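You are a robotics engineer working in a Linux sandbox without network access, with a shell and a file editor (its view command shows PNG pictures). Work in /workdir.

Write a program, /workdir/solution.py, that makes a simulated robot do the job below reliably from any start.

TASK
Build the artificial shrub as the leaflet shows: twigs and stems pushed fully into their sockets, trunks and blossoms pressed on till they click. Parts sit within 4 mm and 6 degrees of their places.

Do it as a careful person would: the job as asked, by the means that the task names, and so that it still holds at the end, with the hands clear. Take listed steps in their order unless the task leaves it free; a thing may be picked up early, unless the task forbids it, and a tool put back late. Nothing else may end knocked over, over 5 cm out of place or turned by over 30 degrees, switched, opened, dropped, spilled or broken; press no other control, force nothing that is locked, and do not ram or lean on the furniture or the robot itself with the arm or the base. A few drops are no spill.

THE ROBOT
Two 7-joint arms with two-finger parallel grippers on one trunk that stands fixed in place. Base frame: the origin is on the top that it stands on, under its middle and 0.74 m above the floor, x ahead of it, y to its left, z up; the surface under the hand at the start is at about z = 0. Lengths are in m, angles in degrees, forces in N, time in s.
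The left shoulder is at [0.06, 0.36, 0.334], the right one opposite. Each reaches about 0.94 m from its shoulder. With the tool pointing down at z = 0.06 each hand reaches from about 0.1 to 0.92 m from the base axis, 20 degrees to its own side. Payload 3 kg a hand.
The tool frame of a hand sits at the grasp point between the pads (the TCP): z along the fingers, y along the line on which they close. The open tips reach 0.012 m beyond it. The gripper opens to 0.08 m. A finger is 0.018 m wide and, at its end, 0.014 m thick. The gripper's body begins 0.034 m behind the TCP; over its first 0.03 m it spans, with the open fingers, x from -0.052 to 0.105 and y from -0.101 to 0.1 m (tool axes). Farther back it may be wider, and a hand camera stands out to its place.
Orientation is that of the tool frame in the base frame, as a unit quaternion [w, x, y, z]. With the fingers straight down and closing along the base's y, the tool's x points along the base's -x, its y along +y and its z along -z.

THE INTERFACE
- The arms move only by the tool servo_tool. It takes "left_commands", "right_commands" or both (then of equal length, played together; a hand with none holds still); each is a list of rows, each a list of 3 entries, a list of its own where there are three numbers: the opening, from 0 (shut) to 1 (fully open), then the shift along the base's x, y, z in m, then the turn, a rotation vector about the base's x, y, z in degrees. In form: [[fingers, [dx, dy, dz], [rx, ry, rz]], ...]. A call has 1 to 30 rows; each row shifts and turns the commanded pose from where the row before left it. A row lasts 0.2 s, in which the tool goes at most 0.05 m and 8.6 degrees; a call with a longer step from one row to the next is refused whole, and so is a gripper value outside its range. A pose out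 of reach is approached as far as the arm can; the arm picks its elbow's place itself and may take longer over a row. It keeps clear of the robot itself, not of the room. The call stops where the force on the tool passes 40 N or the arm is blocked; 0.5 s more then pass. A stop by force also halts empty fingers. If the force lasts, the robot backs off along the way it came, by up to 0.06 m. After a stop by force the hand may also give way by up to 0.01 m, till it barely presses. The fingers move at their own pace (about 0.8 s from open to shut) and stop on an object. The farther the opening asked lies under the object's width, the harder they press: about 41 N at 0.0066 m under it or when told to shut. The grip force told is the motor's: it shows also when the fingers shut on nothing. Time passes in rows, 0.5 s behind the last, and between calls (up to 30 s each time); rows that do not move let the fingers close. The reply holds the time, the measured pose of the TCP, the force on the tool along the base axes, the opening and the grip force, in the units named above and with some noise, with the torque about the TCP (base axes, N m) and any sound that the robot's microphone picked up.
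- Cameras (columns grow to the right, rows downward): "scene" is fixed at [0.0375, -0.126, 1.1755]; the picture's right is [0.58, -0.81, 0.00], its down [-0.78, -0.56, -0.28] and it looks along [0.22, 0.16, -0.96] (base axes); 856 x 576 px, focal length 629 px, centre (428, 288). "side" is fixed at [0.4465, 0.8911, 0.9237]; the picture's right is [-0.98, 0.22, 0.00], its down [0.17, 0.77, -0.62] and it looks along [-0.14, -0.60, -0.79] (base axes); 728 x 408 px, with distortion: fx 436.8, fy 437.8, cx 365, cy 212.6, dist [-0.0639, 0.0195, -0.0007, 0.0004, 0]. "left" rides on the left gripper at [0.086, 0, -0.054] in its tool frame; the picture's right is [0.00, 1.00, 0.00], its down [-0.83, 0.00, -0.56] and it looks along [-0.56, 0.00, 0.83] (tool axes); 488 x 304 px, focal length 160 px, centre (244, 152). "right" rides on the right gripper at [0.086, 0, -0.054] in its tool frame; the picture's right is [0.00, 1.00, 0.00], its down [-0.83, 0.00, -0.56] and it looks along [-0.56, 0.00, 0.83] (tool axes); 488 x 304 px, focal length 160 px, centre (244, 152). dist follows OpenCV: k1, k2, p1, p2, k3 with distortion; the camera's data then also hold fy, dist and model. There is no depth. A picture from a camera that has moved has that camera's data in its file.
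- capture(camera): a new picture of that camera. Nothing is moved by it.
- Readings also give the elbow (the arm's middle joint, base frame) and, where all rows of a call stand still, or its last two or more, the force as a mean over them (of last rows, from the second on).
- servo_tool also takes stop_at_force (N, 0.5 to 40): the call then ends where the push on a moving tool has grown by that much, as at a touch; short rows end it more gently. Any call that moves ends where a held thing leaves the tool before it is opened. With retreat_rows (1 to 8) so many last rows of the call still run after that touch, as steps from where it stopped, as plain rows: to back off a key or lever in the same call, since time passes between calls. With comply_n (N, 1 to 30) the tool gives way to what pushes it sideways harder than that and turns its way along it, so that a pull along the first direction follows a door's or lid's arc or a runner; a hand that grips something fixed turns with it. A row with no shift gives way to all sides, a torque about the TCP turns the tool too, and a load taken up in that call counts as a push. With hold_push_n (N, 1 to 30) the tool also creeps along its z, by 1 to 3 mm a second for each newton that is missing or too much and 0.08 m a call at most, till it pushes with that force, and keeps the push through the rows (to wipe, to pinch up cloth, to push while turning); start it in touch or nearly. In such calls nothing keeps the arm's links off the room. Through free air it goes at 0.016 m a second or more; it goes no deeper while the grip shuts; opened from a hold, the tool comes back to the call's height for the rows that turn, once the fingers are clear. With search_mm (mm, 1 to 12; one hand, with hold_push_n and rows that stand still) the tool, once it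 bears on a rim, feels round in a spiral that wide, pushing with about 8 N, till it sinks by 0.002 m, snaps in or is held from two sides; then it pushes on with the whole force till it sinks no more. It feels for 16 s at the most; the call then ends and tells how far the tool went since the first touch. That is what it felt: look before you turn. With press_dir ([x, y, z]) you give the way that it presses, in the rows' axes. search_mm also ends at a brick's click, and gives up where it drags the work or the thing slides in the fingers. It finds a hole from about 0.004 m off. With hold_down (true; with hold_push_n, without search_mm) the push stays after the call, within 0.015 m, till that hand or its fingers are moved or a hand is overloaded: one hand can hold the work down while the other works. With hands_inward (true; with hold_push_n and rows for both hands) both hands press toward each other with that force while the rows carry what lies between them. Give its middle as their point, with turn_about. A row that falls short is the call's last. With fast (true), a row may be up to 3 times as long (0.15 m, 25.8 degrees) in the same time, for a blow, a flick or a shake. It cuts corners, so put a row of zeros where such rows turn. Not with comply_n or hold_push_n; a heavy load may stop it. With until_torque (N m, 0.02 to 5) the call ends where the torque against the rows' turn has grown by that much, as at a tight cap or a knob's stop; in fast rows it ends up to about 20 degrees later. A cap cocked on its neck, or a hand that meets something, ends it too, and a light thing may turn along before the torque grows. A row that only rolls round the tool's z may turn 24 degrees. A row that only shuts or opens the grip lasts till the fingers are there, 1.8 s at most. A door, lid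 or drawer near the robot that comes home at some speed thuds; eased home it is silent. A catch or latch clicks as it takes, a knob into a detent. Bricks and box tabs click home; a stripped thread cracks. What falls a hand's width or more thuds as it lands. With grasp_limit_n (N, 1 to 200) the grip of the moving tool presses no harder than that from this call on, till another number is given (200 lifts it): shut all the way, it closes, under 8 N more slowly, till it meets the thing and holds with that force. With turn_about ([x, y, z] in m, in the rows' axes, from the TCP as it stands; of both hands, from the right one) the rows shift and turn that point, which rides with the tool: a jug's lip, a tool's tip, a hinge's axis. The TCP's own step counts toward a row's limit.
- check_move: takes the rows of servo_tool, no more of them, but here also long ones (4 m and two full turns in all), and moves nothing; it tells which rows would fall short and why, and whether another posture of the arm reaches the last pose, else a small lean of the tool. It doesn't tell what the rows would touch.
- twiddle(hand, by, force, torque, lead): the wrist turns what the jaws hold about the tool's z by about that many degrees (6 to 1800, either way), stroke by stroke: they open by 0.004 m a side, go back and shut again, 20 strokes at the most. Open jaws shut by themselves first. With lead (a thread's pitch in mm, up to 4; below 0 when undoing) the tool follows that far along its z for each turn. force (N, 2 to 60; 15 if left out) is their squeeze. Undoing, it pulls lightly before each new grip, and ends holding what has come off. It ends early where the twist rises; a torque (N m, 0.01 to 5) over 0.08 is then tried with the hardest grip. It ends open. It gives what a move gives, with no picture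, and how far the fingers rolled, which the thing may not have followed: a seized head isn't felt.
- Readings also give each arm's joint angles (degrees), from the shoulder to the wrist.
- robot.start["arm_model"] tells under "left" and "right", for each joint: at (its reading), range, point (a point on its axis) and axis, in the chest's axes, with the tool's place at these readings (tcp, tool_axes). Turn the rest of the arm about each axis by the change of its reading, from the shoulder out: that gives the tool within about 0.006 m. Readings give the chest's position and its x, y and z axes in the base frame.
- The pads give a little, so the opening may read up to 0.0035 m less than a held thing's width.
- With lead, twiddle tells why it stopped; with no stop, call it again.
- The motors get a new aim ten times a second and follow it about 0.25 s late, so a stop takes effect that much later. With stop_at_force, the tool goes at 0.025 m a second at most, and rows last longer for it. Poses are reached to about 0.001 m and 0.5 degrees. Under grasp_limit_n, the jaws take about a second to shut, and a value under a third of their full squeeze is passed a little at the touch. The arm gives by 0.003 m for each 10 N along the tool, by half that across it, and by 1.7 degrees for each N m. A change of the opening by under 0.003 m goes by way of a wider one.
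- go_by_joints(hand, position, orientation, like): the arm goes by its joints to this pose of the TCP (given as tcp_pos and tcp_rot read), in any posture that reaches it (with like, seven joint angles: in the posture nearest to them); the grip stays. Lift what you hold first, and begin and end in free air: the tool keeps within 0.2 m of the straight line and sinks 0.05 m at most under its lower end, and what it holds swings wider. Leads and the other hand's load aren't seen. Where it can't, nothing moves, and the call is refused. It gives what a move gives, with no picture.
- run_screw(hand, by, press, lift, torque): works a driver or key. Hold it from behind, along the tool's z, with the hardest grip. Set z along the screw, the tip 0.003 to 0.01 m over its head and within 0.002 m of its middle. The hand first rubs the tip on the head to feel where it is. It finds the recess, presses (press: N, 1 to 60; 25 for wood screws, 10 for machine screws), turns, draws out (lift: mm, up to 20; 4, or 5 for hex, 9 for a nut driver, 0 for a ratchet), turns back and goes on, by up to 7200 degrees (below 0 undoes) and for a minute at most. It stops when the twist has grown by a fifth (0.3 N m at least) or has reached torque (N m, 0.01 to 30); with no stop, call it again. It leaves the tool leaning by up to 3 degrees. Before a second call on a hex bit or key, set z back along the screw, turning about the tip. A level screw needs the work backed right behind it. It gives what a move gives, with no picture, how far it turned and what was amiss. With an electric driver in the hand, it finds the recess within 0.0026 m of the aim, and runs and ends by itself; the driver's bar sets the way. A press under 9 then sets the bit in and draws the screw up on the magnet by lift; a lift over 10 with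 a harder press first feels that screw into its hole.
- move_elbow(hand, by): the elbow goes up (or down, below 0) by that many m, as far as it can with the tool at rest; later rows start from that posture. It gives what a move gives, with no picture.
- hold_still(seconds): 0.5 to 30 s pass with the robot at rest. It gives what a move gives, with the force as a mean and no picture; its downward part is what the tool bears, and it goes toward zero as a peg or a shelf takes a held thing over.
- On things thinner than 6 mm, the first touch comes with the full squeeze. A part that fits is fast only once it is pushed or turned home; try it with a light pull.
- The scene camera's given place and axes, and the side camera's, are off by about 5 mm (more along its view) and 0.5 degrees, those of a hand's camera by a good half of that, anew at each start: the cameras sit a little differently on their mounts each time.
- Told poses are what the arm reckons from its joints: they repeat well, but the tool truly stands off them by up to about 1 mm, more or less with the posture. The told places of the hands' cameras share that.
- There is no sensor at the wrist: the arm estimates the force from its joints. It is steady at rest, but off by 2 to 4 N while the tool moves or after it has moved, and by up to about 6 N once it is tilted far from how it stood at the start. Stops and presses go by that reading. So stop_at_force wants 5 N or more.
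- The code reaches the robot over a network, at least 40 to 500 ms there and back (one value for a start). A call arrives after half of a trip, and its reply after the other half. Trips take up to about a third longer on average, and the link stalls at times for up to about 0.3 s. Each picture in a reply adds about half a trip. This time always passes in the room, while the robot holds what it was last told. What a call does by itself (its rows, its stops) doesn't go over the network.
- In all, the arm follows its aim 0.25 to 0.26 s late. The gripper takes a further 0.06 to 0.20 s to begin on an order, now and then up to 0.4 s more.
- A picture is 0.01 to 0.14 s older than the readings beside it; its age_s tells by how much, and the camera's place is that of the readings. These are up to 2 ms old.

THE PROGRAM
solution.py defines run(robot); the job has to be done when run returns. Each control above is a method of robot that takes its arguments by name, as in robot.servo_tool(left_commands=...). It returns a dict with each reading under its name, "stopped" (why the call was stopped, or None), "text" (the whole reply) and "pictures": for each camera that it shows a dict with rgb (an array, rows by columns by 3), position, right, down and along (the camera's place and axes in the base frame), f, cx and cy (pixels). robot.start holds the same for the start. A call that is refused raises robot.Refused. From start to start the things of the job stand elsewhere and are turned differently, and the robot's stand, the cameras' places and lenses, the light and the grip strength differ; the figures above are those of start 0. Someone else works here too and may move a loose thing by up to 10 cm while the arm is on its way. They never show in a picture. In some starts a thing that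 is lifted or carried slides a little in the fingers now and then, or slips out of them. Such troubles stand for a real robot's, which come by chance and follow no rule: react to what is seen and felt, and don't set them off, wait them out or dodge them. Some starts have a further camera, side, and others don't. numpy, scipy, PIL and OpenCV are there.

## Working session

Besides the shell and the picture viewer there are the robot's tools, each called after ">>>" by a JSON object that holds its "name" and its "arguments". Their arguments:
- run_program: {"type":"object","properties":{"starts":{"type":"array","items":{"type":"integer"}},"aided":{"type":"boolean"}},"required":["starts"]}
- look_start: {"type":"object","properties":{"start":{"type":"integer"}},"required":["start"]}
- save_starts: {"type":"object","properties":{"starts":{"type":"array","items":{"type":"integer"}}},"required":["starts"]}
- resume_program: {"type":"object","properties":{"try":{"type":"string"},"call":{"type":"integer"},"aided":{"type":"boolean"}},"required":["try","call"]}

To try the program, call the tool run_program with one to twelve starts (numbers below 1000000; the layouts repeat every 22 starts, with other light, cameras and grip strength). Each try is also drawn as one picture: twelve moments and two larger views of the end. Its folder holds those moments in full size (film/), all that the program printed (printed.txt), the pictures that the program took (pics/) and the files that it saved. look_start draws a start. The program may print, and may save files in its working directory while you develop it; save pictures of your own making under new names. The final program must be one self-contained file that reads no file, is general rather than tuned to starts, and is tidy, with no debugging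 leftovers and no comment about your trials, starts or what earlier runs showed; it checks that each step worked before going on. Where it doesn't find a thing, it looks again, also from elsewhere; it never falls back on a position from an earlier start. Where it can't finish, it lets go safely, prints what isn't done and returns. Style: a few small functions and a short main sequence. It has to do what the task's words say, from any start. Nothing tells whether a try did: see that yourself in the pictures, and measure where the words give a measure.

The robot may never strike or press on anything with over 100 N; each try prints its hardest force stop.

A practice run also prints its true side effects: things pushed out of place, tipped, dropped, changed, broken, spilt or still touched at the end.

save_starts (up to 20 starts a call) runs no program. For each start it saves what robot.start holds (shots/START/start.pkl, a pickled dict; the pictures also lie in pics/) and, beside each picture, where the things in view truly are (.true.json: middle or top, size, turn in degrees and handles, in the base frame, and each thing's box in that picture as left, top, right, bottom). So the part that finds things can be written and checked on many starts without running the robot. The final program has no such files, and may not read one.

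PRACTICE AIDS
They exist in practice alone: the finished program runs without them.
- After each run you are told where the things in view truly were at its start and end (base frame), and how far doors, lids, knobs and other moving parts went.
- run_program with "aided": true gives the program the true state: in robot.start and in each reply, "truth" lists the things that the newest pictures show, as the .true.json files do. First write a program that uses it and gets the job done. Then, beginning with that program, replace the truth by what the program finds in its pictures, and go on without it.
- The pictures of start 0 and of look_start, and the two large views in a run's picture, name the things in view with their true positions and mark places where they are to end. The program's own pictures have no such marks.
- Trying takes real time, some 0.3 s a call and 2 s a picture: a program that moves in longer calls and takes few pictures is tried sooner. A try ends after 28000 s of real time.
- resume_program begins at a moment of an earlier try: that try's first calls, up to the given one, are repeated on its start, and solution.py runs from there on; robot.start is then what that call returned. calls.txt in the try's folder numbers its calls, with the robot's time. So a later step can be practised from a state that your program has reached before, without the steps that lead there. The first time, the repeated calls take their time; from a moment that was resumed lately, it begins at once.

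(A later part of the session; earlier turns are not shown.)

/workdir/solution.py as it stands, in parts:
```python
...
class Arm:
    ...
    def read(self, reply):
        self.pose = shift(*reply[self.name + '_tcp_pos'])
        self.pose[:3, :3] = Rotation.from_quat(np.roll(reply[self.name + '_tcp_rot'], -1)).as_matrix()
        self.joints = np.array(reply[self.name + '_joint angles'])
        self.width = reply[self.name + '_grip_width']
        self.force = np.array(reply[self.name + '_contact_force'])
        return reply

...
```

```bash
cd /workdir && cat dev/final.sh dev/b.sh && bash dev/final.sh && wc solution.py && grep -n "dbg\|final\|log(\|check(\|keep(\|open(\|pickle" solution.py | head; python -c "import ast;ast.parse(open('solution.py').read())"; cat src/4_vision*
```

```text
#!/bin/bash
# final build
cd /workdir; cat src/*.py | grep -v '#dbg$' | sed 's/  #final$//' > solution.py
python3 -c "import ast;ast.parse(open('solution.py').read())"; grep -n 'log(\|check(\|keep(\|#dbg' solution.py | grep -v 'np.log'; wc solution.py
#!/bin/bash
# dev build; optional: run folder and checkpoint number to resume from, then extra files
cd /workdir; cat src/*.py dev/aid.py dev/hooks.py | grep -v '#final$' > solution.py
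if [ -n "$1" ] && [ "$1" != - ]; then python3 - "$1" "$2" <<'P'
import sys,zlib,base64,pickle
b=open('/workdir/runs/%s/ck%02d.pkl'%(sys.argv[1],int(sys.argv[2])),'rb').read()
open('/workdir/solution.py','a').write('RESUME=%r\n'%base64.b64encode(zlib.compress(b))); print('resume at call',pickle.loads(b)['calls'])
P
fi
shift; shift; [ -n "$1" ] && cat "$@" >> solution.py
python3 -c "import ast;ast.parse(open('solution.py').read())"
 1677 10681 86932 solution.py
 1677 10681 86932 solution.py
649:        return np.log(cv2.GaussianBlur(np.float32(self.image), (0, 0), 0.6) + 6)
873:            layers = [np.log(view.colour(name) * 0.85 + 0.15) for name in CHANNELS] + [cover]
# ---------------------------------------------------------------- seeing

# Shares of a thing's outline that have to lie on edges in the pictures.
FAINT, PLAIN, FAIR, CLEAR = 0.15, 0.3, 0.4, 0.55


def ramp(value, low, high):
    return np.clip((value - low) / (high - low), 0, 1)


def sample(image, pixels):
    pixels = np.asarray(pixels, np.float32) - 0.5
    return cv2.remap(np.float32(image), pixels[..., 0], pixels[..., 1], cv2.INTER_LINEAR, borderMode=cv2.BORDER_REPLICATE)


def overlaps(pixels, window):
    return ((pixels.max(-2) > window[0]) & (pixels.min(-2) < window[1])).all(-1)


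class View:
    """A picture of a hand's camera, with where the robot was when it was taken."""

    def __init__(self, picture, arm, arms):
        self.arm, self.focal = arm, picture['f']
        self.centre = np.array([picture['cx'], picture['cy']])
        self.tools, self.camera = {a: (a.pose, a.slack) for a in arms}, arm.camera
        self.image = picture['rgb']
        self.size = np.array(self.image.shape[1::-1])
        self.balls = np.vstack([POLE] + [a.all_balls(a.joints) for a in arms])
        self.colours = None

    def logs(self):
        return np.log(cv2.GaussianBlur(np.float32(self.image), (0, 0), 0.6) + 6)

    def project(self, points):
        """Pixels and depths of points."""
        local = carry(inverse(self.camera.at(self)), points)
        return self.centre + self.focal * local[..., :2] / np.maximum(local[..., 2:], 0.005), local[..., 2]

    def inside(self, pixels, depth):
        return (depth > 0.02) & (pixels > 3).all(-1) & (pixels < self.size - 3).all(-1)

    def table_logs(self):
        """The colours seen where the middle of the table lies."""
        pixels, depth = self.project(np.mgrid[0.15:0.5:0.01, -0.45:0.45:0.01, 0:1].reshape(3, -1).T)
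        return self.logs()[tuple(pixels[self.inside(pixels, depth)].astype(int).T[::-1])]

    def colour(self, name):
        """How much each pixel looks like this colour, judged against the grey of the table."""
        if self.colours is None:
            red, green, blue = np.moveaxis(self.logs() - self.arm.grey, 2, 0)
            u, v, light = red - green, blue - green, (red + green + blue) / 3
            warm = ramp(np.minimum(u, -v), 0.04, 0.13)
            green, pink, brown = ramp(-u - 0.35 * v, 0.08, 0.24), ramp(u + v, 0.2, 0.45), warm * ramp(u - 0.2 * light, 0.16, 0.27)
            colours = {'green': green, 'pink': pink, 'warm': warm, 'grey': 1 - np.max([green, pink, warm], axis=0),
                       'bark': brown - 0.7 * cv2.morphologyEx(brown, cv2.MORPH_OPEN, np.ones((25, 25))),
                       'yellow': ramp(-v, 0.2, 0.5), 'black': ramp(light, -0.3, -2.5),
                       'ink': ramp(cv2.medianBlur(np.uint8(light * 50 + 190), 15) - (light * 50 + 190), 1, 8)}
            self.colours = {key: np.uint8(255 * value) for key, value in colours.items()}
        return self.colours[name] / np.float32(255)

    def robot_pieces(self, window):
        """The outlines of the balls that stand for the robot."""
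        rays, radii = self.balls[:, :3] - self.camera.at(self)[:3, 3], self.balls[:, 3] + 0.002
        distance = np.linalg.norm(rays, axis=1)
        side = np.cross(rays, (0.3, 0.5, 0.8))
        axes = np.stack([side, np.cross(rays / distance[:, None], side)], 1) / np.linalg.norm(side, axis=1)[:, None, None]
        widths = radii / np.sqrt(np.maximum(1 - (radii / distance) ** 2, 0.1))
        pixels, depth = self.project(self.balls[:, None, :3] + CIRCLE @ axes * widths[:, None, None])
        shown = overlaps(pixels, window) & (depth.max(1) > 0.02) & (distance > np.maximum(radii, 0.035))
        return [(distance[i], None, 'hand' if distance[i] < 0.14 else 'arm', None, cv2.convexHull(np.float32(pixels[i]))[:, 0])
                for i in np.flatnonzero(shown)]

    def draw(self, things, window=None):
        """The pieces of the things from far to near, and a double-size map of which one each pixel shows."""
        window = (0, self.size) if window is None else window
        pieces, eye = self.robot_pieces(window), self.camera.at(self)[:3, 3]
        for thing in things:
            points = carry(thing.at(self), CORNERS[thing.kind])
            pixels, depth = self.project(points)
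            if not overlaps(pixels, window):
                continue
            distance = np.linalg.norm(points - eye, axis=1)
            for (colour, corners), end in zip(SHAPES[thing.kind], ENDS[thing.kind]):
                own = np.s_[end - len(corners):end]
                if depth[own].min() > 0.012 and corners[:, 2].max() > thing.sunk:
                    hull = cv2.convexHull(pixels[own].astype(np.float32), returnPoints=False)[:, 0]
                    far = distance[own].mean() if thing.kind in PARTS else distance[own].max()
                    pieces.append((far, thing, colour, corners[hull], pixels[own][hull]))
        pieces.sort(key=lambda piece: -piece[0])
        labels = np.full(2 * self.size[::-1], -1, np.int16)
        for i, piece in enumerate(pieces):
            cv2.fillConvexPoly(labels, np.round(piece[4] * 16 - 4).astype(np.int32), i, shift=3)
        return pieces, labels

    def outlines(self, wanted, things):
        """For each wanted thing, its visible outline: points in its frame, normals in the picture, and colours."""
        pixels, depth = self.project(np.vstack([carry(thing.at(self), CORNERS[thing.kind]) for thing in wanted]))
        pixels = pixels[self.inside(pixels, depth)]
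        if not len(pixels):
            return []
        pieces, labels = self.draw(things, (pixels.min(0) - 9, pixels.max(0) + 9))
        colours = np.array([piece[2] for piece in pieces] + ['table'])
        found = {}
        for i, (_, thing, colour, corners, pixels) in enumerate(pieces):
            if thing not in wanted:
                continue
            sides = np.roll(pixels, -1, 0) - pixels
            lengths = np.linalg.norm(sides, axis=1) + 1e-9
            at = np.interp(np.arange(0.7, lengths.sum(), 1.5), np.r_[0, lengths.cumsum()], np.arange(len(sides) + 1))
            side, part = at.astype(int), at[:, None] % 1
            points = corners[side] + part * (np.roll(corners, -1, 0) - corners)[side]
            normals = (sides[:, ::-1] * (1, -1) / lengths[:, None])[side]
            where, depth = self.project(carry(thing.at(self), points))
            shown = self.inside(where, depth)
            within, beyond, farther = (labels[tuple(((where + d * normals) * 2 * shown[:, None]).astype(int).T[::-1])]
                                       for d in (-0.7, 0.7, 1.8))
            shown &= (colours[within] == colour) & (beyond < i)
            for label in (beyond, farther):
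                shown &= (colours[label] != colour) & (colours[label] != 'hand')
            found.setdefault((thing, colour), []).append(np.c_[points, normals][shown])
        return [(thing, colour, np.vstack(rows)) for (thing, colour), rows in found.items() if sum(map(len, rows))]

    def edges(self, pixels, normals, colour, reach):
        """How far along each normal the edge of a patch of this colour lies, and how plain it is."""
        offsets = np.arange(-reach - 2, reach + 2.1, 0.5)
        lines = pixels[:, None] + offsets[:, None] * normals[:, None]
        aside = 0.7 * normals[:, None, ::-1] * (1, -1)
        values = np.mean(np.split(sample(self.image, np.vstack([lines + aside, lines - aside])), 2), axis=0)
        alike = sample(self.colour('warm' if colour in ('brown', 'wood') else colour), lines)
        step = values[:, 5:-3] - values[:, 3:-5]
        contrast = np.linalg.norm(step, axis=2)
        score = contrast / (values[:, :-8] + values[:, 8:] + 50).mean(2)
        score *= (0.15 + alike[:, 1:-7]) * (1.3 - alike[:, 7:-1]) * np.exp(-0.5 * (offsets[4:-4] / reach) ** 2)
        if colour in ('brown', 'green', 'black'):
            score *= np.where(step.sum(2) > 0, 1, 0.3)
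        peak = (contrast[:, 1:-1] >= contrast[:, :-2]) & (contrast[:, 1:-1] > contrast[:, 2:])
        score = score[:, 1:-1] * peak
        row, best = np.arange(len(score)), score.argmax(1)
        before, top, after = (contrast[row, best + k] for k in range(3))
        fraction = np.clip((before - after) / (before - 2 * top + after - 1e-6) / 2, -0.5, 0.5)
        return offsets[5:-5][best] + fraction / 2, ramp(score[row, best], 0.02, 0.16)


def fit(views, wanted, things, free, reaches=(6, 4, 3, 2, 2), with_slack=True):
    """Move the free frames till the outlines of the wanted things lie on the edges in the views.

    free gives, for each frame, how far it may be off along and about its own axes, in mm and degrees.
    Returns the share of the outline that has an edge on it.
    """
    slacks = {slack: (0.5, 0.1) for view in views for _, slack in view.tools.values() if with_slack}
    free = {**slacks, **free}
    spread = np.concatenate([np.r_[np.ones(3) * mm / 1000, np.ones(3) * np.radians(deg)] for mm, deg in free.values()])
    slots = {frame: np.s_[6 * i:6 * i + 6] for i, frame in enumerate(free)}
    moved = np.concatenate([np.zeros(6) if f.home is None else twist_of(inverse(f.home) @ f.local) for f in free]) / spread
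    for reach in reaches:
        rows, misses, weights = [np.empty((0, len(spread)))], [[]], [[]]
        for view in views:
            eye = view.camera.at(view)
            for thing, colour, outline in view.outlines(wanted, things):
                points, normals = carry(thing.at(view), outline[:, :3]), outline[:, 3:]
                pixels, depth = view.project(points)
                miss, weight = view.edges(pixels, normals, colour, reach)
                slope = np.c_[normals * view.focal, -(normals * (pixels - view.centre)).sum(1)] / depth[:, None] @ eye[:3, :3].T
                row = np.zeros((len(points), len(spread)))
                for sign, start in ((1, thing), (-1, view.camera)):
                    for frame, pose in start.chain(view):
                        if frame in slots:
                            row[:, slots[frame]] += sign * np.hstack([slope @ pose[:3, :3],
                                                                      np.cross(points - pose[:3, 3], slope) @ pose[:3, :3]])
                rows.append(row * spread)
                misses.append(miss)
                weights.append(weight)
        rows, misses, weights = np.vstack(rows), np.concatenate(misses), np.concatenate(weights)
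        step = np.zeros(len(spread))
        for width in (2, 1, 0.5, 0.35):
            weighted = rows.T * weights / (1 + ((misses - rows @ step) / (width * reach)) ** 2) ** 2
            normal = weighted @ rows + np.eye(len(spread))
            step = np.linalg.solve(normal, weighted @ misses - moved)
        moved += step
        for frame, slot in slots.items():
            twist = (step * spread)[slot]
            frame.local = frame.local @ shift(*twist[:3]) @ turn(twist[3:], np.degrees(1))
    return (weights * (np.abs(misses - rows @ step) < 0.9)).sum() / (len(weights) + 20)


def settle(views, thing, things, guesses=(), spread=(4, 6), enough=CLEAR):
    """Fit a thing from its own pose, and while that is poor from each guess and from around the best.

    Returns the share of its outline that the views bear out.
    """
    def attempt(local):
        thing.local = local
        return fit(views, thing.with_riders(things), things, {thing: spread}, (4, 3, 2), with_slack=False), thing.local

    def best():
        return max(tried, key=lambda result: result[0] + 0.05 * (result is tried[0]))

    tried = [attempt(thing.local)]
    tried += (attempt(guess) for guess in guesses if best()[0] < enough)
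    middle = shift(*CLOUDS[thing.kind].mean(0))
    for scale in np.linspace(0, 1, 4):
        if 0.1 < best()[0] < CLEAR:
            move, spin = RANDOM.normal(0, scale, (2, 3))
            tried.append(attempt(best()[1] @ middle @ shift(*move * spread[0] / 2000) @ turn(spin, spread[1]) @ inverse(middle)))
    log('    settle', thing.kind, np.round([t[0] for t in tried], 2))  #dbg
    share, thing.local = best()
    return share


def spins_of(thing):
    """The poses that a twig or stem would have if it were turned about its axis."""
    return [thing.local @ turn(Z, spin) for spin in (20, -20, 40, -40, 60, -60, 80, -80) if thing.kind in LEAFY]
```

>>> {"name": "run_program", "arguments": {"starts": [107,114,115,119,120,121,123,126,127,128,129,130]}}

```text
start 107: the program ran to its end; ended at 1980 s after 1251 calls; force stops 0; side effects: none; picture: runs/079_start107/film.png
truly, at the start (base frame, m): green moss ring middle [0.275, -0.394, 0.008], turned 121.0 degrees; leafy twig middle [0.46, 0.505, 0.076], turned -95.0 degrees; leafy twig middle [0.203, 0.46, 0.076], turned 62.0 degrees; leafy twig middle [0.152, 0.139, 0.076], turned -171.0 degrees; leafy twig middle [0.499, 0.101, 0.076], turned -144.0 degrees; flower stem middle [0.45, -0.065, 0.045], turned 83.0 degrees; flower stem middle [0.094, -0.149, 0.045], turned -148.0 degrees; flower stem middle [0.362, -0.246, 0.055], turned -37.0 degrees; long lower trunk middle [0.279, 0.33, 0.061], turned -91.0 degrees; short upper trunk middle [0.461, 0.291, 0.04], turned 76.0 degrees; pink camellia blossom middle [0.12, 0.046, 0.015], turned 160.0 degrees; pink camellia blossom middle [0.228, -0.197, 0.015], turned 99.0 degrees; pink camellia blossom middle [0.443, -0.343, 0.015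], turned -81.0 degrees; leaflet middle [0.609, -0.334, 0.133], turned -93.0 degrees; weighted white planter middle [0.32, 0.05, 0.04], turned -90.0 degrees; stem block middle [0.35, -0.159, 0.013], turned -82.0 degrees
truly, at the end (base frame, m): green moss ring middle [0.32, 0.05, 0.074], turned -66.0 degrees; leafy twig middle [0.319, -0.036, 0.136], turned 175.0 degrees; leafy twig middle [0.397, 0.049, 0.179], turned -121.0 degrees; leafy twig middle [0.243, 0.05, 0.179], turned -70.0 degrees; leafy twig middle [0.321, 0.136, 0.136], turned -66.0 degrees; flower stem middle [0.319, 0.099, 0.214], turned 137.0 degrees; flower stem middle [0.32, 0.001, 0.214], turned -149.0 degrees; flower stem middle [0.32, 0.05, 0.253], turned -30.0 degrees; long lower trunk middle [0.32, 0.05, 0.111], turned -90.0 degrees; short upper trunk middle [0.32, 0.05, 0.188], turned 90.0 degrees; pink camellia blossom middle [0.319, 0.138, 0.246], turned -117.0 degrees; pink camellia blossom middle [0.32, -0.038, 0.246], turned 120.0 degrees; pink camellia blossom middle [0.72, 0.178, 0.018], turned 4.0 degrees
Setback: the blossom has slid in the fingers.
Setback: the right arm was stopped.
Setback: no loose blossom is to be seen.
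Setback: no loose blossom is to be seen.
Setback: no loose blossom is to be seen.
Setback: no loose blossom is to be seen.
Setback: no loose blossom is to be seen.
Setback: no loose blossom is to be seen.
Setback: no loose blossom is to be seen.
Setback: no loose blossom is to be seen.
Setback: no loose blossom is to be seen.
Setback: no loose blossom is to be seen.
Setback: no loose blossom is to be seen.
Setback: no loose blossom is to be seen.
Setback: no loose blossom is to be seen.
Setback: no loose blossom is to be seen.
Not put on: blossom.

start 114: the program ran to its end; ended at 943 s after 727 calls; force stops 0; side effects: none; picture: runs/079_start114/film.png
truly, at the start (base frame, m): green moss ring middle [0.271, -0.426, 0.008], turned -88.0 degrees; leafy twig middle [0.432, 0.435, 0.076], turned 174.0 degrees; leafy twig middle [0.169, 0.009, 0.076], turned 123.0 degrees; leafy twig middle [0.392, 0.241, 0.076], turned 163.0 degrees; leafy twig middle [0.485, -0.039, 0.076], turned -132.0 degrees; flower stem middle [0.242, -0.298, 0.045], turned 21.0 degrees; flower stem middle [0.451, -0.206, 0.045], turned -173.0 degrees; flower stem middle [0.376, -0.53, 0.045], turned 64.0 degrees; long lower trunk middle [0.098, 0.194, 0.053], turned -162.0 degrees; short upper trunk middle [0.269, 0.342, 0.04], turned -130.0 degrees; pink camellia blossom middle [0.162, -0.165, 0.015], turned -21.0 degrees; pink camellia blossom middle [0.188, -0.451, 0.015], turned 169.0 degrees; pink camellia blossom middle [0.454, -0.378, 0.015], turned -106.0 degrees; leaflet middle [0.618, -0.39, 0.133], turned -89.0 degrees; stem block middle [0.36, -0.29, 0.013], turned -90.0 degrees; twig block middle [0.35, 0.192, 0.013], turned -87.0 degrees
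truly, at the end (base frame, m): green moss ring middle [0.32, -0.051, 0.074], turned -180.0 degrees; leafy twig middle [0.397, -0.05, 0.179], turned 145.0 degrees; leafy twig middle [0.243, -0.05, 0.179], turned 68.0 degrees; leafy twig middle [0.32, 0.036, 0.136], turned -175.0 degrees; leafy twig middle [0.32, -0.136, 0.136], turned -115.0 degrees; flower stem middle [0.32, -0.05, 0.253], turned 45.0 degrees; flower stem middle [0.32, -0.099, 0.214], turned 172.0 degrees; flower stem middle [0.32, -0.001, 0.214], turned -173.0 degrees; long lower trunk middle [0.32, -0.05, 0.111], turned -90.0 degrees; short upper trunk middle [0.32, -0.05, 0.188], turned -90.0 degrees; pink camellia blossom middle [0.319, -0.138, 0.246], turned -48.0 degrees; pink camellia blossom middle [0.32, -0.05, 0.303], turned -98.0 degrees; pink camellia blossom middle [0.32, 0.038, 0.246], turned -94.0 degrees
Setback: the blossom has slid in the fingers.
The shrub is built.

start 115: the program ran to its end; ended at 913 s after 614 calls; force stops 0; side effects: none; picture: runs/079_start115/film.png
truly, at the start (base frame, m): green moss ring middle [0.277, -0.307, 0.008], turned -89.0 degrees; leafy twig middle [0.415, 0.569, 0.076], turned 68.0 degrees; leafy twig middle [0.369, 0.363, 0.086], turned -46.0 degrees; leafy twig middle [0.475, 0.239, 0.076], turned -164.0 degrees; leafy twig middle [0.257, 0.505, 0.076], turned -69.0 degrees; flower stem middle [0.491, 0.012, 0.045], turned 15.0 degrees; flower stem middle [0.131, -0.13, 0.045], turned 177.0 degrees; flower stem middle [0.394, -0.31, 0.045], turned -150.0 degrees; long lower trunk middle [0.176, 0.23, 0.053], turned -152.0 degrees; short upper trunk middle [0.142, 0.046, 0.04], turned -143.0 degrees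; pink camellia blossom middle [0.166, -0.252, 0.015], turned -59.0 degrees; pink camellia blossom middle [0.246, -0.067, 0.015], turned 114.0 degrees; pink camellia blossom middle [0.449, -0.13, 0.015], turned 89.0 degrees; leaflet middle [0.622, -0.275, 0.133], turned -89.0 degrees; stem block middle [0.364, -0.181, 0.013], turned -90.0 degrees; leaflet middle [0.896, 0.4, 0.133], turned 90.0 degrees
truly, at the end (base frame, m): green moss ring middle [0.32, 0.05, 0.074], turned -107.0 degrees; leafy twig middle [0.32, -0.036, 0.136], turned -65.0 degrees; leafy twig middle [0.243, 0.05, 0.179], turned 131.0 degrees; leafy twig middle [0.32, 0.136, 0.136], turned -16.0 degrees; leafy twig middle [0.397, 0.051, 0.179], turned 84.0 degrees; flower stem middle [0.32, 0.099, 0.214], turned -7.0 degrees; flower stem middle [0.32, 0.001, 0.214], turned -173.0 degrees; flower stem middle [0.32, 0.05, 0.253], turned -134.0 degrees; long lower trunk middle [0.32, 0.05, 0.111], turned -90.0 degrees; short upper trunk middle [0.32, 0.05, 0.188], turned 90.0 degrees; pink camellia blossom middle [0.32, 0.05, 0.303], turned -20.0 degrees; pink camellia blossom middle [0.321, -0.038, 0.246], turned -56.0 degrees; pink camellia blossom middle [0.32, 0.138, 0.246], turned -46.0 degrees
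The shrub is built.

start 119: the program ran to its end; ended at 933 s after 738 calls; force stops 0; side effects: none; picture: runs/079_start119/film.png
truly, at the start (base frame, m): green moss ring middle [0.453, -0.29, 0.008], turned 10.0 degrees; leafy twig middle [0.385, 0.488, 0.076], turned -146.0 degrees; leafy twig middle [0.551, 0.251, 0.076], turned 120.0 degrees; leafy twig middle [0.46, -0.06, 0.076], turned -94.0 degrees; leafy twig middle [0.37, 0.082, 0.086], turned -45.0 degrees; flower stem middle [0.212, -0.21, 0.045], turned -11.0 degrees; flower stem middle [0.356, -0.298, 0.055], turned -49.0 degrees; flower stem middle [0.135, -0.486, 0.045], turned 144.0 degrees; long lower trunk middle [0.257, 0.343, 0.053], turned -108.0 degrees; short upper trunk middle [0.144, 0.195, 0.04], turned 59.0 degrees; pink camellia blossom middle [0.166, 0.033, 0.015], turned 161.0 degrees; pink camellia blossom middle [0.165, -0.074, 0.015], turned -27.0 degrees; pink camellia blossom middle [0.452, -0.418, 0.015], turned 45.0 degrees; stem block middle [0.356, -0.298, 0.013], turned -94.0 degrees; leaflet middle [0.607, -0.362, 0.133], turned -88.0 degrees; weighted white planter middle [0.32, -0.05, 0.04], turned -90.0 degrees
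truly, at the end (base frame, m): green moss ring middle [0.32, -0.05, 0.074], turned 2.0 degrees; leafy twig middle [0.397, -0.05, 0.179], turned 177.0 degrees; leafy twig middle [0.243, -0.049, 0.179], turned 49.0 degrees; leafy twig middle [0.32, 0.036, 0.137], turned -2.0 degrees; leafy twig middle [0.32, -0.136, 0.136], turned -115.0 degrees; flower stem middle [0.32, -0.001, 0.214], turned -108.0 degrees; flower stem middle [0.319, -0.099, 0.214], turned -43.0 degrees; flower stem middle [0.32, -0.05, 0.253], turned -147.0 degrees; long lower trunk middle [0.32, -0.05, 0.111], turned -90.0 degrees; short upper trunk middle [0.32, -0.05, 0.188], turned 90.0 degrees; pink camellia blossom middle [0.32, -0.05, 0.303], turned 149.0 degrees; pink camellia blossom middle [0.319, -0.138, 0.246], turned 114.0 degrees; pink camellia blossom middle [0.32, 0.038, 0.246], turned 65.0 degrees
Setback: the lower is not in the fingers as it was.
The shrub is built.

start 120: the program ran to its end; ended at 859 s after 593 calls; force stops 0; side effects: none; picture: runs/079_start120/film.png
truly, at the start (base frame, m): green moss ring middle [0.208, -0.268, 0.008], turned 175.0 degrees; leafy twig middle [0.34, 0.342, 0.076], turned -133.0 degrees; leafy twig middle [0.516, 0.392, 0.076], turned 105.0 degrees; leafy twig middle [0.473, 0.24, 0.086], turned -41.0 degrees; leafy twig middle [0.479, 0.149, 0.086], turned -41.0 degrees; flower stem middle [0.239, -0.361, 0.045], turned -178.0 degrees; flower stem middle [0.497, -0.008, 0.045], turned -104.0 degrees; flower stem middle [0.129, -0.129, 0.045], turned -110.0 degrees; long lower trunk middle [0.179, 0.127, 0.053], turned -79.0 degrees; short upper trunk middle [0.137, 0.235, 0.04], turned 14.0 degrees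; pink camellia blossom middle [0.255, -0.099, 0.015], turned 110.0 degrees; pink camellia blossom middle [0.177, -0.023, 0.015], turned -69.0 degrees; pink camellia blossom middle [0.406, -0.379, 0.015], turned -149.0 degrees; leaflet middle [0.614, -0.304, 0.133], turned -91.0 degrees; twig block middle [0.47, 0.286, 0.013], turned -86.0 degrees; stem block middle [0.36, -0.19, 0.013], turned -90.0 degrees
truly, at the end (base frame, m): green moss ring middle [0.321, 0.049, 0.074], turned 112.0 degrees; leafy twig middle [0.397, 0.051, 0.179], turned 162.0 degrees; leafy twig middle [0.319, 0.136, 0.136], turned 17.0 degrees; leafy twig middle [0.243, 0.048, 0.179], turned 98.0 degrees; leafy twig middle [0.321, -0.036, 0.136], turned -164.0 degrees; flower stem middle [0.32, 0.05, 0.253], turned -149.0 degrees; flower stem middle [0.319, 0.099, 0.214], turned -72.0 degrees; flower stem middle [0.321, 0.001, 0.214], turned -97.0 degrees; long lower trunk middle [0.32, 0.05, 0.111], turned -89.0 degrees; short upper trunk middle [0.32, 0.05, 0.188], turned -89.0 degrees; pink camellia blossom middle [0.322, -0.038, 0.246], turned 25.0 degrees; pink camellia blossom middle [0.32, 0.05, 0.303], turned -119.0 degrees; pink camellia blossom middle [0.318, 0.138, 0.246], turned 144.0 degrees
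The shrub is built.

start 121: the program ran to its end; ended at 874 s after 594 calls; force stops 0; side effects: none; picture: runs/079_start121/film.png
truly, at the start (base frame, m): green moss ring middle [0.164, -0.252, 0.008], turned -154.0 degrees; leafy twig middle [0.573, 0.459, 0.076], turned -165.0 degrees; leafy twig middle [0.14, 0.154, 0.076], turned -55.0 degrees; leafy twig middle [0.509, 0.275, 0.076], turned 2.0 degrees; leafy twig middle [0.33, 0.58, 0.076], turned -12.0 degrees; flower stem middle [0.296, 0.005, 0.045], turned -163.0 degrees; flower stem middle [0.346, -0.305, 0.045], turned -31.0 degrees; flower stem middle [0.421, -0.161, 0.055], turned -51.0 degrees; long lower trunk middle [0.177, 0.526, 0.053], turned -33.0 degrees; short upper trunk middle [0.317, 0.423, 0.04], turned 95.0 degrees; pink camellia blossom middle [0.038, -0.091, 0.015], turned -14.0 degrees; pink camellia blossom middle [0.209, -0.09, 0.015], turned -130.0 degrees; pink camellia blossom middle [0.179, 0.001, 0.015], turned -24.0 degrees; leaflet middle [0.583, -0.253, 0.133], turned -89.0 degrees; twig block middle [0.37, 0.42, 0.013], turned -90.0 degrees; stem block middle [0.431, -0.074, 0.013], turned -96.0 degrees
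truly, at the end (base frame, m): green moss ring middle [0.321, 0.15, 0.074], turned 154.0 degrees; leafy twig middle [0.321, 0.236, 0.136], turned -65.0 degrees; leafy twig middle [0.321, 0.064, 0.136], turned -147.0 degrees; leafy twig middle [0.243, 0.15, 0.179], turned -111.0 degrees; leafy twig middle [0.397, 0.15, 0.179], turned -90.0 degrees; flower stem middle [0.32, 0.199, 0.214], turned -73.0 degrees; flower stem middle [0.32, 0.101, 0.214], turned -11.0 degrees; flower stem middle [0.32, 0.15, 0.253], turned -30.0 degrees; long lower trunk middle [0.32, 0.15, 0.111], turned -90.0 degrees; short upper trunk middle [0.32, 0.15, 0.188], turned 90.0 degrees; pink camellia blossom middle [0.32, 0.15, 0.303], turned 71.0 degrees; pink camellia blossom middle [0.321, 0.238, 0.246], turned -36.0 degrees; pink camellia blossom middle [0.32, 0.062, 0.246], turned 60.0 degrees
The shrub is built.

start 123: the program ran to its end; ended at 1012 s after 683 calls; force stops 0; side effects: none; picture: runs/079_start123/film.png
truly, at the start (base frame, m): green moss ring middle [0.229, -0.369, 0.008], turned -117.0 degrees; leafy twig middle [0.536, 0.481, 0.076], turned -144.0 degrees; leafy twig middle [0.508, 0.361, 0.086], turned -47.0 degrees; leafy twig middle [0.335, 0.199, 0.076], turned 170.0 degrees; leafy twig middle [0.46, 0.071, 0.076], turned 68.0 degrees; flower stem middle [0.305, -0.108, 0.045], turned 95.0 degrees; flower stem middle [0.286, -0.249, 0.045], turned -76.0 degrees; flower stem middle [0.409, -0.361, 0.045], turned 159.0 degrees; long lower trunk middle [0.23, 0.442, 0.053], turned -45.0 degrees; short upper trunk middle [0.214, 0.081, 0.04], turned 74.0 degrees; pink camellia blossom middle [0.438, -0.241, 0.015], turned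 -85.0 degrees; pink camellia blossom middle [0.159, -0.055, 0.015], turned -30.0 degrees; pink camellia blossom middle [0.047, -0.207, 0.015], turned -161.0 degrees; leaflet middle [0.612, -0.303, 0.133], turned -90.0 degrees; stem block middle [0.36, -0.19, 0.013], turned -90.0 degrees; weighted white planter middle [0.32, 0.05, 0.04], turned -90.0 degrees
truly, at the end (base frame, m): green moss ring middle [0.321, 0.051, 0.074], turned -170.0 degrees; leafy twig middle [0.32, -0.036, 0.136], turned 5.0 degrees; leafy twig middle [0.243, 0.05, 0.179], turned -111.0 degrees; leafy twig middle [0.397, 0.049, 0.179], turned -161.0 degrees; leafy twig middle [0.321, 0.136, 0.136], turned 115.0 degrees; flower stem middle [0.32, 0.05, 0.253], turned 135.0 degrees; flower stem middle [0.319, 0.001, 0.214], turned -74.0 degrees; flower stem middle [0.321, 0.099, 0.214], turned 135.0 degrees; long lower trunk middle [0.32, 0.05, 0.111], turned -90.0 degrees; short upper trunk middle [0.32, 0.05, 0.188], turned 89.0 degrees; pink camellia blossom middle [0.322, 0.138, 0.246], turned 126.0 degrees; pink camellia blossom middle [0.319, -0.038, 0.246], turned 178.0 degrees; pink camellia blossom middle [0.32, 0.05, 0.303], turned -51.0 degrees
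The shrub is built.

start 126: the program ran to its end; ended at 984 s after 698 calls; force stops 0; side effects: none; picture: runs/079_start126/film.png
truly, at the start (base frame, m): green moss ring middle [0.198, -0.107, 0.008], turned 94.0 degrees; leafy twig middle [0.421, 0.425, 0.076], turned -49.0 degrees; leafy twig middle [0.367, 0.294, 0.086], turned -47.0 degrees; leafy twig middle [0.363, 0.202, 0.086], turned -47.0 degrees; leafy twig middle [0.36, 0.11, 0.086], turned -47.0 degrees; flower stem middle [0.197, -0.505, 0.045], turned -4.0 degrees; flower stem middle [0.367, -0.272, 0.055], turned -40.0 degrees; flower stem middle [0.304, -0.518, 0.045], turned -135.0 degrees; long lower trunk middle [0.152, 0.117, 0.053], turned 114.0 degrees; short upper trunk middle [0.463, 0.178, 0.04], turned -78.0 degrees; pink camellia blossom middle [0.27, -0.195, 0.015], turned -82.0 degrees; pink camellia blossom middle [0.177, -0.42, 0.015], turned -49.0 degrees; pink camellia blossom middle [0.076, -0.214, 0.015], turned -110.0 degrees; leaflet middle [0.563, -0.433, 0.133], turned -95.0 degrees; stem block middle [0.367, -0.272, 0.013], turned -85.0 degrees; twig block middle [0.365, 0.248, 0.013], turned -92.0 degrees
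truly, at the end (base frame, m): green moss ring middle [0.32, -0.05, 0.074], turned 114.0 degrees; leafy twig middle [0.243, -0.049, 0.179], turned -131.0 degrees; leafy twig middle [0.397, -0.05, 0.179], turned -90.0 degrees; leafy twig middle [0.32, 0.036, 0.137], turned 0.0 degrees; leafy twig middle [0.32, -0.136, 0.136], turned -115.0 degrees; flower stem middle [0.32, -0.05, 0.253], turned 90.0 degrees; flower stem middle [0.32, -0.099, 0.214], turned -32.0 degrees; flower stem middle [0.32, -0.001, 0.214], turned 137.0 degrees; long lower trunk middle [0.32, -0.05, 0.111], turned 90.0 degrees; short upper trunk middle [0.32, -0.05, 0.188], turned -90.0 degrees; pink camellia blossom middle [0.321, -0.138, 0.246], turned -60.0 degrees; pink camellia blossom middle [0.32, -0.05, 0.303], turned 103.0 degrees; pink camellia blossom middle [0.32, 0.038, 0.246], turned -144.0 degrees
The shrub is built.

start 127: the program ran to its end; ended at 918 s after 586 calls; force stops 0; side effects: none; picture: runs/079_start127/film.png
truly, at the start (base frame, m): green moss ring middle [0.139, -0.087, 0.008], turned 62.0 degrees; leafy twig middle [0.376, 0.613, 0.076], turned 3.0 degrees; leafy twig middle [0.584, 0.461, 0.076], turned -141.0 degrees; leafy twig middle [0.486, 0.338, 0.086], turned -64.0 degrees; leafy twig middle [0.457, 0.251, 0.086], turned -64.0 degrees; flower stem middle [0.178, 0.039, 0.045], turned 178.0 degrees; flower stem middle [0.412, -0.095, 0.045], turned -111.0 degrees; flower stem middle [0.411, -0.268, 0.045], turned 113.0 degrees; long lower trunk middle [0.14, 0.144, 0.053], turned 146.0 degrees; short upper trunk middle [0.21, 0.538, 0.04], turned -139.0 degrees; pink camellia blossom middle [0.275, -0.013, 0.015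], turned -107.0 degrees; pink camellia blossom middle [0.287, -0.359, 0.015], turned 117.0 degrees; pink camellia blossom middle [0.066, -0.226, 0.015], turned 46.0 degrees; leaflet middle [0.585, -0.192, 0.133], turned -88.0 degrees; twig block middle [0.501, 0.382, 0.013], turned -109.0 degrees; stem block middle [0.356, -0.075, 0.013], turned -90.0 degrees
truly, at the end (base frame, m): green moss ring middle [0.319, 0.15, 0.074], turned 111.0 degrees; leafy twig middle [0.321, 0.236, 0.136], turned -66.0 degrees; leafy twig middle [0.319, 0.064, 0.136], turned 163.0 degrees; leafy twig middle [0.397, 0.15, 0.179], turned -84.0 degrees; leafy twig middle [0.243, 0.15, 0.179], turned -112.0 degrees; flower stem middle [0.32, 0.15, 0.253], turned 150.0 degrees; flower stem middle [0.32, 0.199, 0.214], turned -108.0 degrees; flower stem middle [0.319, 0.101, 0.214], turned 128.0 degrees; long lower trunk middle [0.32, 0.15, 0.111], turned 90.0 degrees; short upper trunk middle [0.32, 0.15, 0.188], turned 89.0 degrees; pink camellia blossom middle [0.319, 0.062, 0.246], turned 73.0 degrees; pink camellia blossom middle [0.321, 0.238, 0.246], turned 107.0 degrees; pink camellia blossom middle [0.32, 0.15, 0.303], turned -150.0 degrees
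The shrub is built.

start 128: the program ran to its end; ended at 908 s after 639 calls; force stops 0; side effects: none; picture: runs/079_start128/film.png
truly, at the start (base frame, m): green moss ring middle [0.213, -0.274, 0.008], turned 94.0 degrees; leafy twig middle [0.258, 0.522, 0.076], turned 138.0 degrees; leafy twig middle [0.43, 0.38, 0.086], turned -47.0 degrees; leafy twig middle [0.428, 0.288, 0.086], turned -47.0 degrees; leafy twig middle [0.457, 0.052, 0.076], turned 94.0 degrees; flower stem middle [0.156, 0.039, 0.045], turned -37.0 degrees; flower stem middle [0.237, -0.12, 0.045], turned 44.0 degrees; flower stem middle [0.378, -0.374, 0.045], turned -59.0 degrees; long lower trunk middle [0.115, 0.2, 0.053], turned 46.0 degrees; short upper trunk middle [0.258, 0.223, 0.04], turned 56.0 degrees; pink camellia blossom middle [0.439, -0.125, 0.015], turned 108.0 degrees; pink camellia blossom middle [0.088, -0.222, 0.015], turned -83.0 degrees; pink camellia blossom middle [0.241, -0.36, 0.015], turned 162.0 degrees; leaflet middle [0.62, -0.262, 0.133], turned -92.0 degrees; stem block middle [0.36, -0.19, 0.013], turned -90.0 degrees; twig block middle [0.429, 0.334, 0.013], turned -92.0 degrees
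truly, at the end (base frame, m): green moss ring middle [0.321, 0.049, 0.074], turned 26.0 degrees; leafy twig middle [0.397, 0.051, 0.179], turned -96.0 degrees; leafy twig middle [0.32, -0.036, 0.136], turned 5.0 degrees; leafy twig middle [0.242, 0.049, 0.179], turned 131.0 degrees; leafy twig middle [0.32, 0.136, 0.136], turned 115.0 degrees; flower stem middle [0.32, 0.05, 0.253], turned 16.0 degrees; flower stem middle [0.32, 0.001, 0.214], turned 37.0 degrees; flower stem middle [0.32, 0.099, 0.214], turned 157.0 degrees; long lower trunk middle [0.32, 0.05, 0.111], turned 90.0 degrees; short upper trunk middle [0.32, 0.05, 0.188], turned -90.0 degrees; pink camellia blossom middle [0.32, 0.138, 0.246], turned -27.0 degrees; pink camellia blossom middle [0.32, -0.038, 0.246], turned -32.0 degrees; pink camellia blossom middle [0.32, 0.05, 0.303], turned -151.0 degrees
The shrub is built.

start 129: the program ran to its end; ended at 764 s after 625 calls; force stops 0; side effects: none; picture: runs/079_start129/film.png
truly, at the start (base frame, m): green moss ring middle [0.275, -0.394, 0.008], turned 121.0 degrees; leafy twig middle [0.46, 0.505, 0.076], turned -95.0 degrees; leafy twig middle [0.203, 0.46, 0.076], turned 62.0 degrees; leafy twig middle [0.152, 0.139, 0.076], turned -171.0 degrees; leafy twig middle [0.499, 0.101, 0.076], turned -144.0 degrees; flower stem middle [0.45, -0.065, 0.045], turned 83.0 degrees; flower stem middle [0.094, -0.149, 0.045], turned -148.0 degrees; flower stem middle [0.362, -0.246, 0.055], turned -37.0 degrees; long lower trunk middle [0.279, 0.33, 0.061], turned -91.0 degrees; short upper trunk middle [0.461, 0.291, 0.04], turned 76.0 degrees; pink camellia blossom middle [0.12, 0.046, 0.015], turned 160.0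 degrees; pink camellia blossom middle [0.228, -0.197, 0.015], turned 99.0 degrees; pink camellia blossom middle [0.443, -0.343, 0.015], turned -81.0 degrees; leaflet middle [0.609, -0.334, 0.133], turned -93.0 degrees; weighted white planter middle [0.32, 0.05, 0.04], turned -90.0 degrees; stem block middle [0.35, -0.159, 0.013], turned -82.0 degrees
truly, at the end (base frame, m): green moss ring middle [0.321, 0.049, 0.074], turned 32.0 degrees; leafy twig middle [0.319, -0.036, 0.136], turned 175.0 degrees; leafy twig middle [0.397, 0.05, 0.179], turned -118.0 degrees; leafy twig middle [0.243, 0.051, 0.179], turned -69.0 degrees; leafy twig middle [0.321, 0.136, 0.136], turned -65.0 degrees; flower stem middle [0.321, 0.099, 0.214], turned 136.0 degrees; flower stem middle [0.32, 0.001, 0.214], turned -134.0 degrees; flower stem middle [0.32, 0.05, 0.253], turned -30.0 degrees; long lower trunk middle [0.32, 0.05, 0.111], turned -90.0 degrees; short upper trunk middle [0.32, 0.05, 0.188], turned 90.0 degrees; pink camellia blossom middle [0.32, -0.038, 0.246], turned 33.0 degrees; pink camellia blossom middle [0.32, 0.05, 0.303], turned 138.0 degrees; pink camellia blossom middle [0.321, 0.138, 0.246], turned 178.0 degrees
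The shrub is built.

start 130: the program ran to its end; ended at 1032 s after 693 calls; force stops 0; side effects: none; picture: runs/079_start130/film.png
truly, at the start (base frame, m): green moss ring middle [0.142, -0.578, 0.008], turned -39.0 degrees; leafy twig middle [0.345, 0.287, 0.076], turned 62.0 degrees; leafy twig middle [0.597, 0.161, 0.076], turned -141.0 degrees; leafy twig middle [0.407, 0.034, 0.076], turned -9.0 degrees; leafy twig middle [0.14, -0.094, 0.076], turned -100.0 degrees; flower stem middle [0.336, -0.367, 0.045], turned -175.0 degrees; flower stem middle [0.108, -0.215, 0.045], turned 164.0 degrees; flower stem middle [0.392, -0.458, 0.032], turned 149.0 degrees; long lower trunk middle [0.111, 0.187, 0.022], turned -112.0 degrees; short upper trunk middle [0.308, 0.11, 0.04], turned 66.0 degrees; pink camellia blossom middle [0.206, -0.253, 0.015], turned -11.0 degrees; pink camellia blossom middle [0.281, -0.453, 0.015], turned -123.0 degrees; pink camellia blossom middle [0.356, -0.602, 0.015], turned 5.0 degrees; leaflet middle [0.578, -0.363, 0.133], turned -90.0 degrees; stem block middle [0.4, -0.385, 0.013], turned -73.0 degrees; leaflet middle [0.896, 0.2, 0.133], turned 90.0 degrees
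truly, at the end (base frame, m): green moss ring middle [0.319, -0.15, 0.074], turned 69.0 degrees; leafy twig middle [0.32, -0.236, 0.136], turned 33.0 degrees; leafy twig middle [0.243, -0.151, 0.179], turned 131.0 degrees; leafy twig middle [0.32, -0.064, 0.136], turned 5.0 degrees; leafy twig middle [0.397, -0.15, 0.179], turned -107.0 degrees; flower stem middle [0.32, -0.15, 0.253], turned -104.0 degrees; flower stem middle [0.32, -0.101, 0.214], turned -147.0 degrees; flower stem middle [0.321, -0.199, 0.214], turned -6.0 degrees; long lower trunk middle [0.32, -0.15, 0.111], turned 90.0 degrees; short upper trunk middle [0.32, -0.15, 0.188], turned 90.0 degrees; pink camellia blossom middle [0.32, -0.062, 0.246], turned 73.0 degrees; pink camellia blossom middle [0.32, -0.15, 0.303], turned -37.0 degrees; pink camellia blossom middle [0.321, -0.238, 0.246], turned 50.0 degrees
Setback: the stem is not where it was.
The shrub is built.
```

View /workdir/runs/079_start107/film.png

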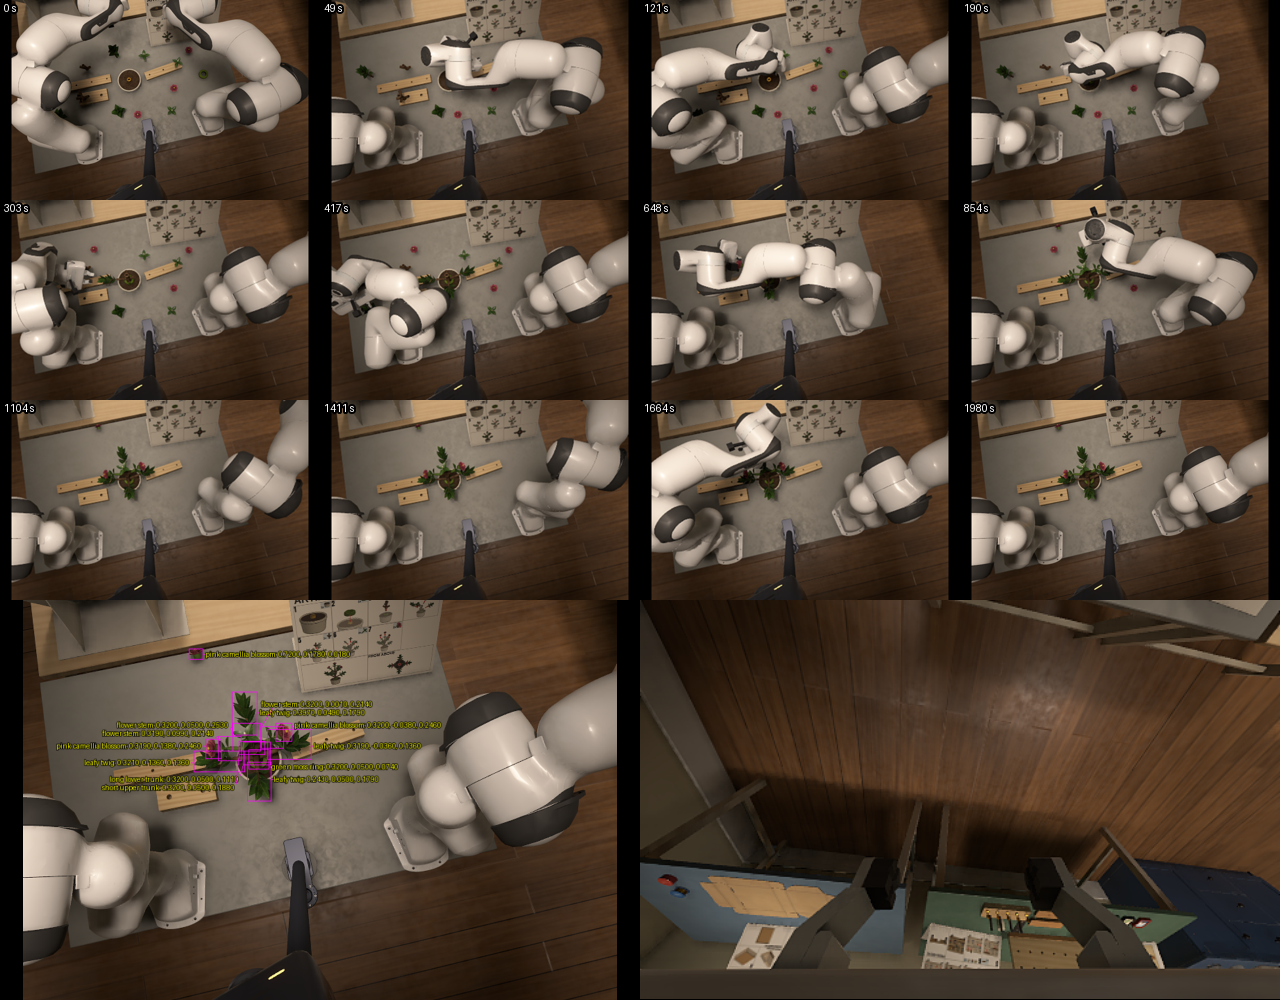

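```bash
cd /workdir; cp solution.py old/solution_079.py; ls runs/079_start107 | head; ls runs/079_start107/pics | wc -l; grep -n "" runs/079_start107/calls.txt | sed -n '560,700p' | cut -c1-170
```

```text
calls.txt
film
film.png
pics
printed.txt
solution.py
726
560:560 761.9 s go_by_joints
561:561 762.8 s go_by_joints
562:562 762.9 s capture
563:563 763.8 s servo_tool
564:564 765.2 s servo_tool
565:565 765.2 s capture
566:566 767.4 s servo_tool
567:567 768.4 s servo_tool
568:568 769.6 s servo_tool
569:569 769.7 s capture
570:570 773.0 s go_by_joints
571:571 773.8 s servo_tool
572:572 775.0 s servo_tool
573:573 777.8 s go_by_joints
574:574 780.6 s go_by_joints
575:575 781.5 s go_by_joints
576:576 783.9 s go_by_joints
577:577 785.2 s go_by_joints
578:578 785.3 s capture
579:579 787.2 s go_by_joints
580:580 787.3 s capture
581:581 788.9 s go_by_joints
582:582 789.0 s capture
583:583 791.2 s go_by_joints
584:584 791.3 s capture
585:585 792.8 s go_by_joints
586:586 792.9 s capture
587:587 795.5 s go_by_joints
588:588 795.8 s capture
589:589 797.8 s go_by_joints
590:590 797.8 s capture
591:591 799.5 s go_by_joints
592:592 799.6 s capture
593:593 801.9 s go_by_joints
594:594 804.2 s go_by_joints
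595:595 804.3 s capture
596:596 806.7 s go_by_joints
597:597 806.8 s capture
598:598 808.9 s go_by_joints
599:599 811.2 s go_by_joints
600:600 813.1 s go_by_joints
601:601 813.2 s capture
602:602 815.3 s go_by_joints
603:603 815.4 s capture
604:604 817.1 s go_by_joints
605:605 817.2 s capture
606:606 819.4 s go_by_joints
607:607 820.4 s go_by_joints
608:608 820.4 s capture
609:609 822.4 s go_by_joints
610:610 822.5 s capture
611:611 823.7 s go_by_joints
612:612 825.9 s go_by_joints
613:613 826.0 s capture
614:614 854.3 s servo_tool
615:615 857.5 s go_by_joints
616:616 858.4 s go_by_joints
617:617 858.5 s capture
618:618 859.4 s servo_tool
619:619 860.8 s servo_tool
620:620 860.9 s capture
621:621 863.1 s servo_tool
622:622 864.1 s servo_tool
623:623 865.3 s servo_tool
624:624 865.4 s capture
625:625 867.8 s go_by_joints
626:626 868.8 s go_by_joints
627:627 868.9 s capture
628:628 870.7 s servo_tool
629:629 870.8 s capture
630:630 871.8 s servo_tool
631:631 871.9 s capture
632:632 873.0 s servo_tool
633:633 874.0 s servo_tool
634:634 874.8 s servo_tool
635:635 875.8 s servo_tool
636:636 876.6 s servo_tool
637:637 877.4 s servo_tool
638:638 878.2 s servo_tool
639:639 879.0 s servo_tool
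640:640 879.8 s servo_tool
641:641 881.5 s servo_tool
642:642 882.6 s servo_tool
643:643 883.4 s servo_tool
644:644 884.3 s servo_tool
645:645 885.4 s servo_tool
646:646 886.9 s servo_tool
647:647 886.9 s capture
648:648 893.1 s go_by_joints
649:649 896.4 s go_by_joints
650:650 897.5 s go_by_joints
651:651 898.8 s servo_tool
652:652 902.2 s go_by_joints
653:653 905.2 s go_by_joints
654:654 906.3 s go_by_joints
655:655 907.9 s go_by_joints
656:656 908.0 s capture
657:657 908.9 s servo_tool
658:658 911.0 s servo_tool
659:659 911.1 s capture
660:660 913.3 s servo_tool
661:661 914.4 s servo_tool
662:662 915.5 s servo_tool
663:663 915.6 s capture
664:664 917.8 s go_by_joints
665:665 919.0 s go_by_joints
666:666 920.3 s go_by_joints
667:667 920.4 s capture
668:668 922.4 s servo_tool
669:669 922.4 s capture
670:670 923.5 s servo_tool
671:671 923.6 s capture
672:672 924.8 s servo_tool
673:673 925.8 s servo_tool
674:674 926.6 s servo_tool
675:675 927.6 s servo_tool
676:676 928.4 s servo_tool
677:677 929.2 s servo_tool
678:678 930.0 s servo_tool
679:679 931.2 s servo_tool
680:680 932.6 s servo_tool
681:681 932.7 s capture
682:682 934.6 s go_by_joints
683:683 937.0 s go_by_joints
684:684 940.0 s go_by_joints
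685:685 942.9 s go_by_joints
686:686 944.8 s go_by_joints
687:687 944.9 s capture
688:688 946.8 s go_by_joints
689:689 946.9 s capture
690:690 947.9 s go_by_joints
691:691 949.5 s go_by_joints
692:692 949.6 s capture
693:693 951.6 s go_by_joints
694:694 951.7 s capture
695:695 954.0 s go_by_joints
696:696 954.0 s capture
697:697 955.7 s go_by_joints
698:698 955.8 s capture
699:699 958.0 s go_by_joints
700:700 959.1 s go_by_joints
```

```bash
cd /workdir && cat dev/pic.py; ls runs/079_start107/film; ls runs/079_start107/pics | sed -n '440,480p' | tr '\n' ' '; cat runs/079_start107/printed.txt | head -5
```

```text
# python3 dev/pic.py RUN cols scale calls... -> tmp/a.png : the program's pictures by call number
import sys,glob,cv2,numpy as np
exec(open('/workdir/dev/mont.py').read())
run=sys.argv[1]; caps=[l.split()[0] for l in open(f'/workdir/runs/{run}/calls.txt') if 'capture' in l]
F=sorted((f for f in glob.glob(f'/workdir/runs/{run}/pics/*.png') if '/000_' not in f),key=lambda f:int(f.split('/')[-1].split('_')[0]))
caps=caps[-len(F):]; ims=[]
for c in sys.argv[4:]:
    f=F[caps.index(c)]; im=(255*(cv2.imread(f)/255.)**.6).astype(np.uint8); s=float(sys.argv[3])
    im=cv2.resize(im,None,fx=s,fy=s,interpolation=cv2.INTER_CUBIC); cv2.putText(im,c+' '+f[-9:-4],(2,14),0,.5,(0,255,255),1); ims.append(im)
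mont(ims,int(sys.argv[2]),'/workdir/tmp/a.png')
00_0s.png
01_49s.png
02_121s.png
03_190s.png
04_303s.png
05_417s.png
06_648s.png
07_854s.png
08_1104s.png
09_1411s.png
10_1664s.png
11_1980s.png
551_right.png 563_right.json 563_right.png 570_left.json 570_left.png 573_left.json 573_left.png 577_left.json 577_left.png 580_left.json 580_left.png 583_left.json 583_left.png 585_left.json 585_left.png 587_left.json 587_left.png 590_left.json 590_left.png 593_right.json 593_right.png 596_right.json 596_right.png 600_right.json 600_right.png 602_right.json 602_right.png 605_right.json 605_right.png 609_right.json 609_right.png 612_right.json 612_right.png 615_right.json 615_right.png 620_right.json 620_right.png 623_right.json 623_right.png 627_right.json 627_right.png Setback: the blossom has slid in the fingers.
Setback: the right arm was stopped.
Setback: no loose blossom is to be seen.
Setback: no loose blossom is to be seen.
Setback: no loose blossom is to be seen.
```

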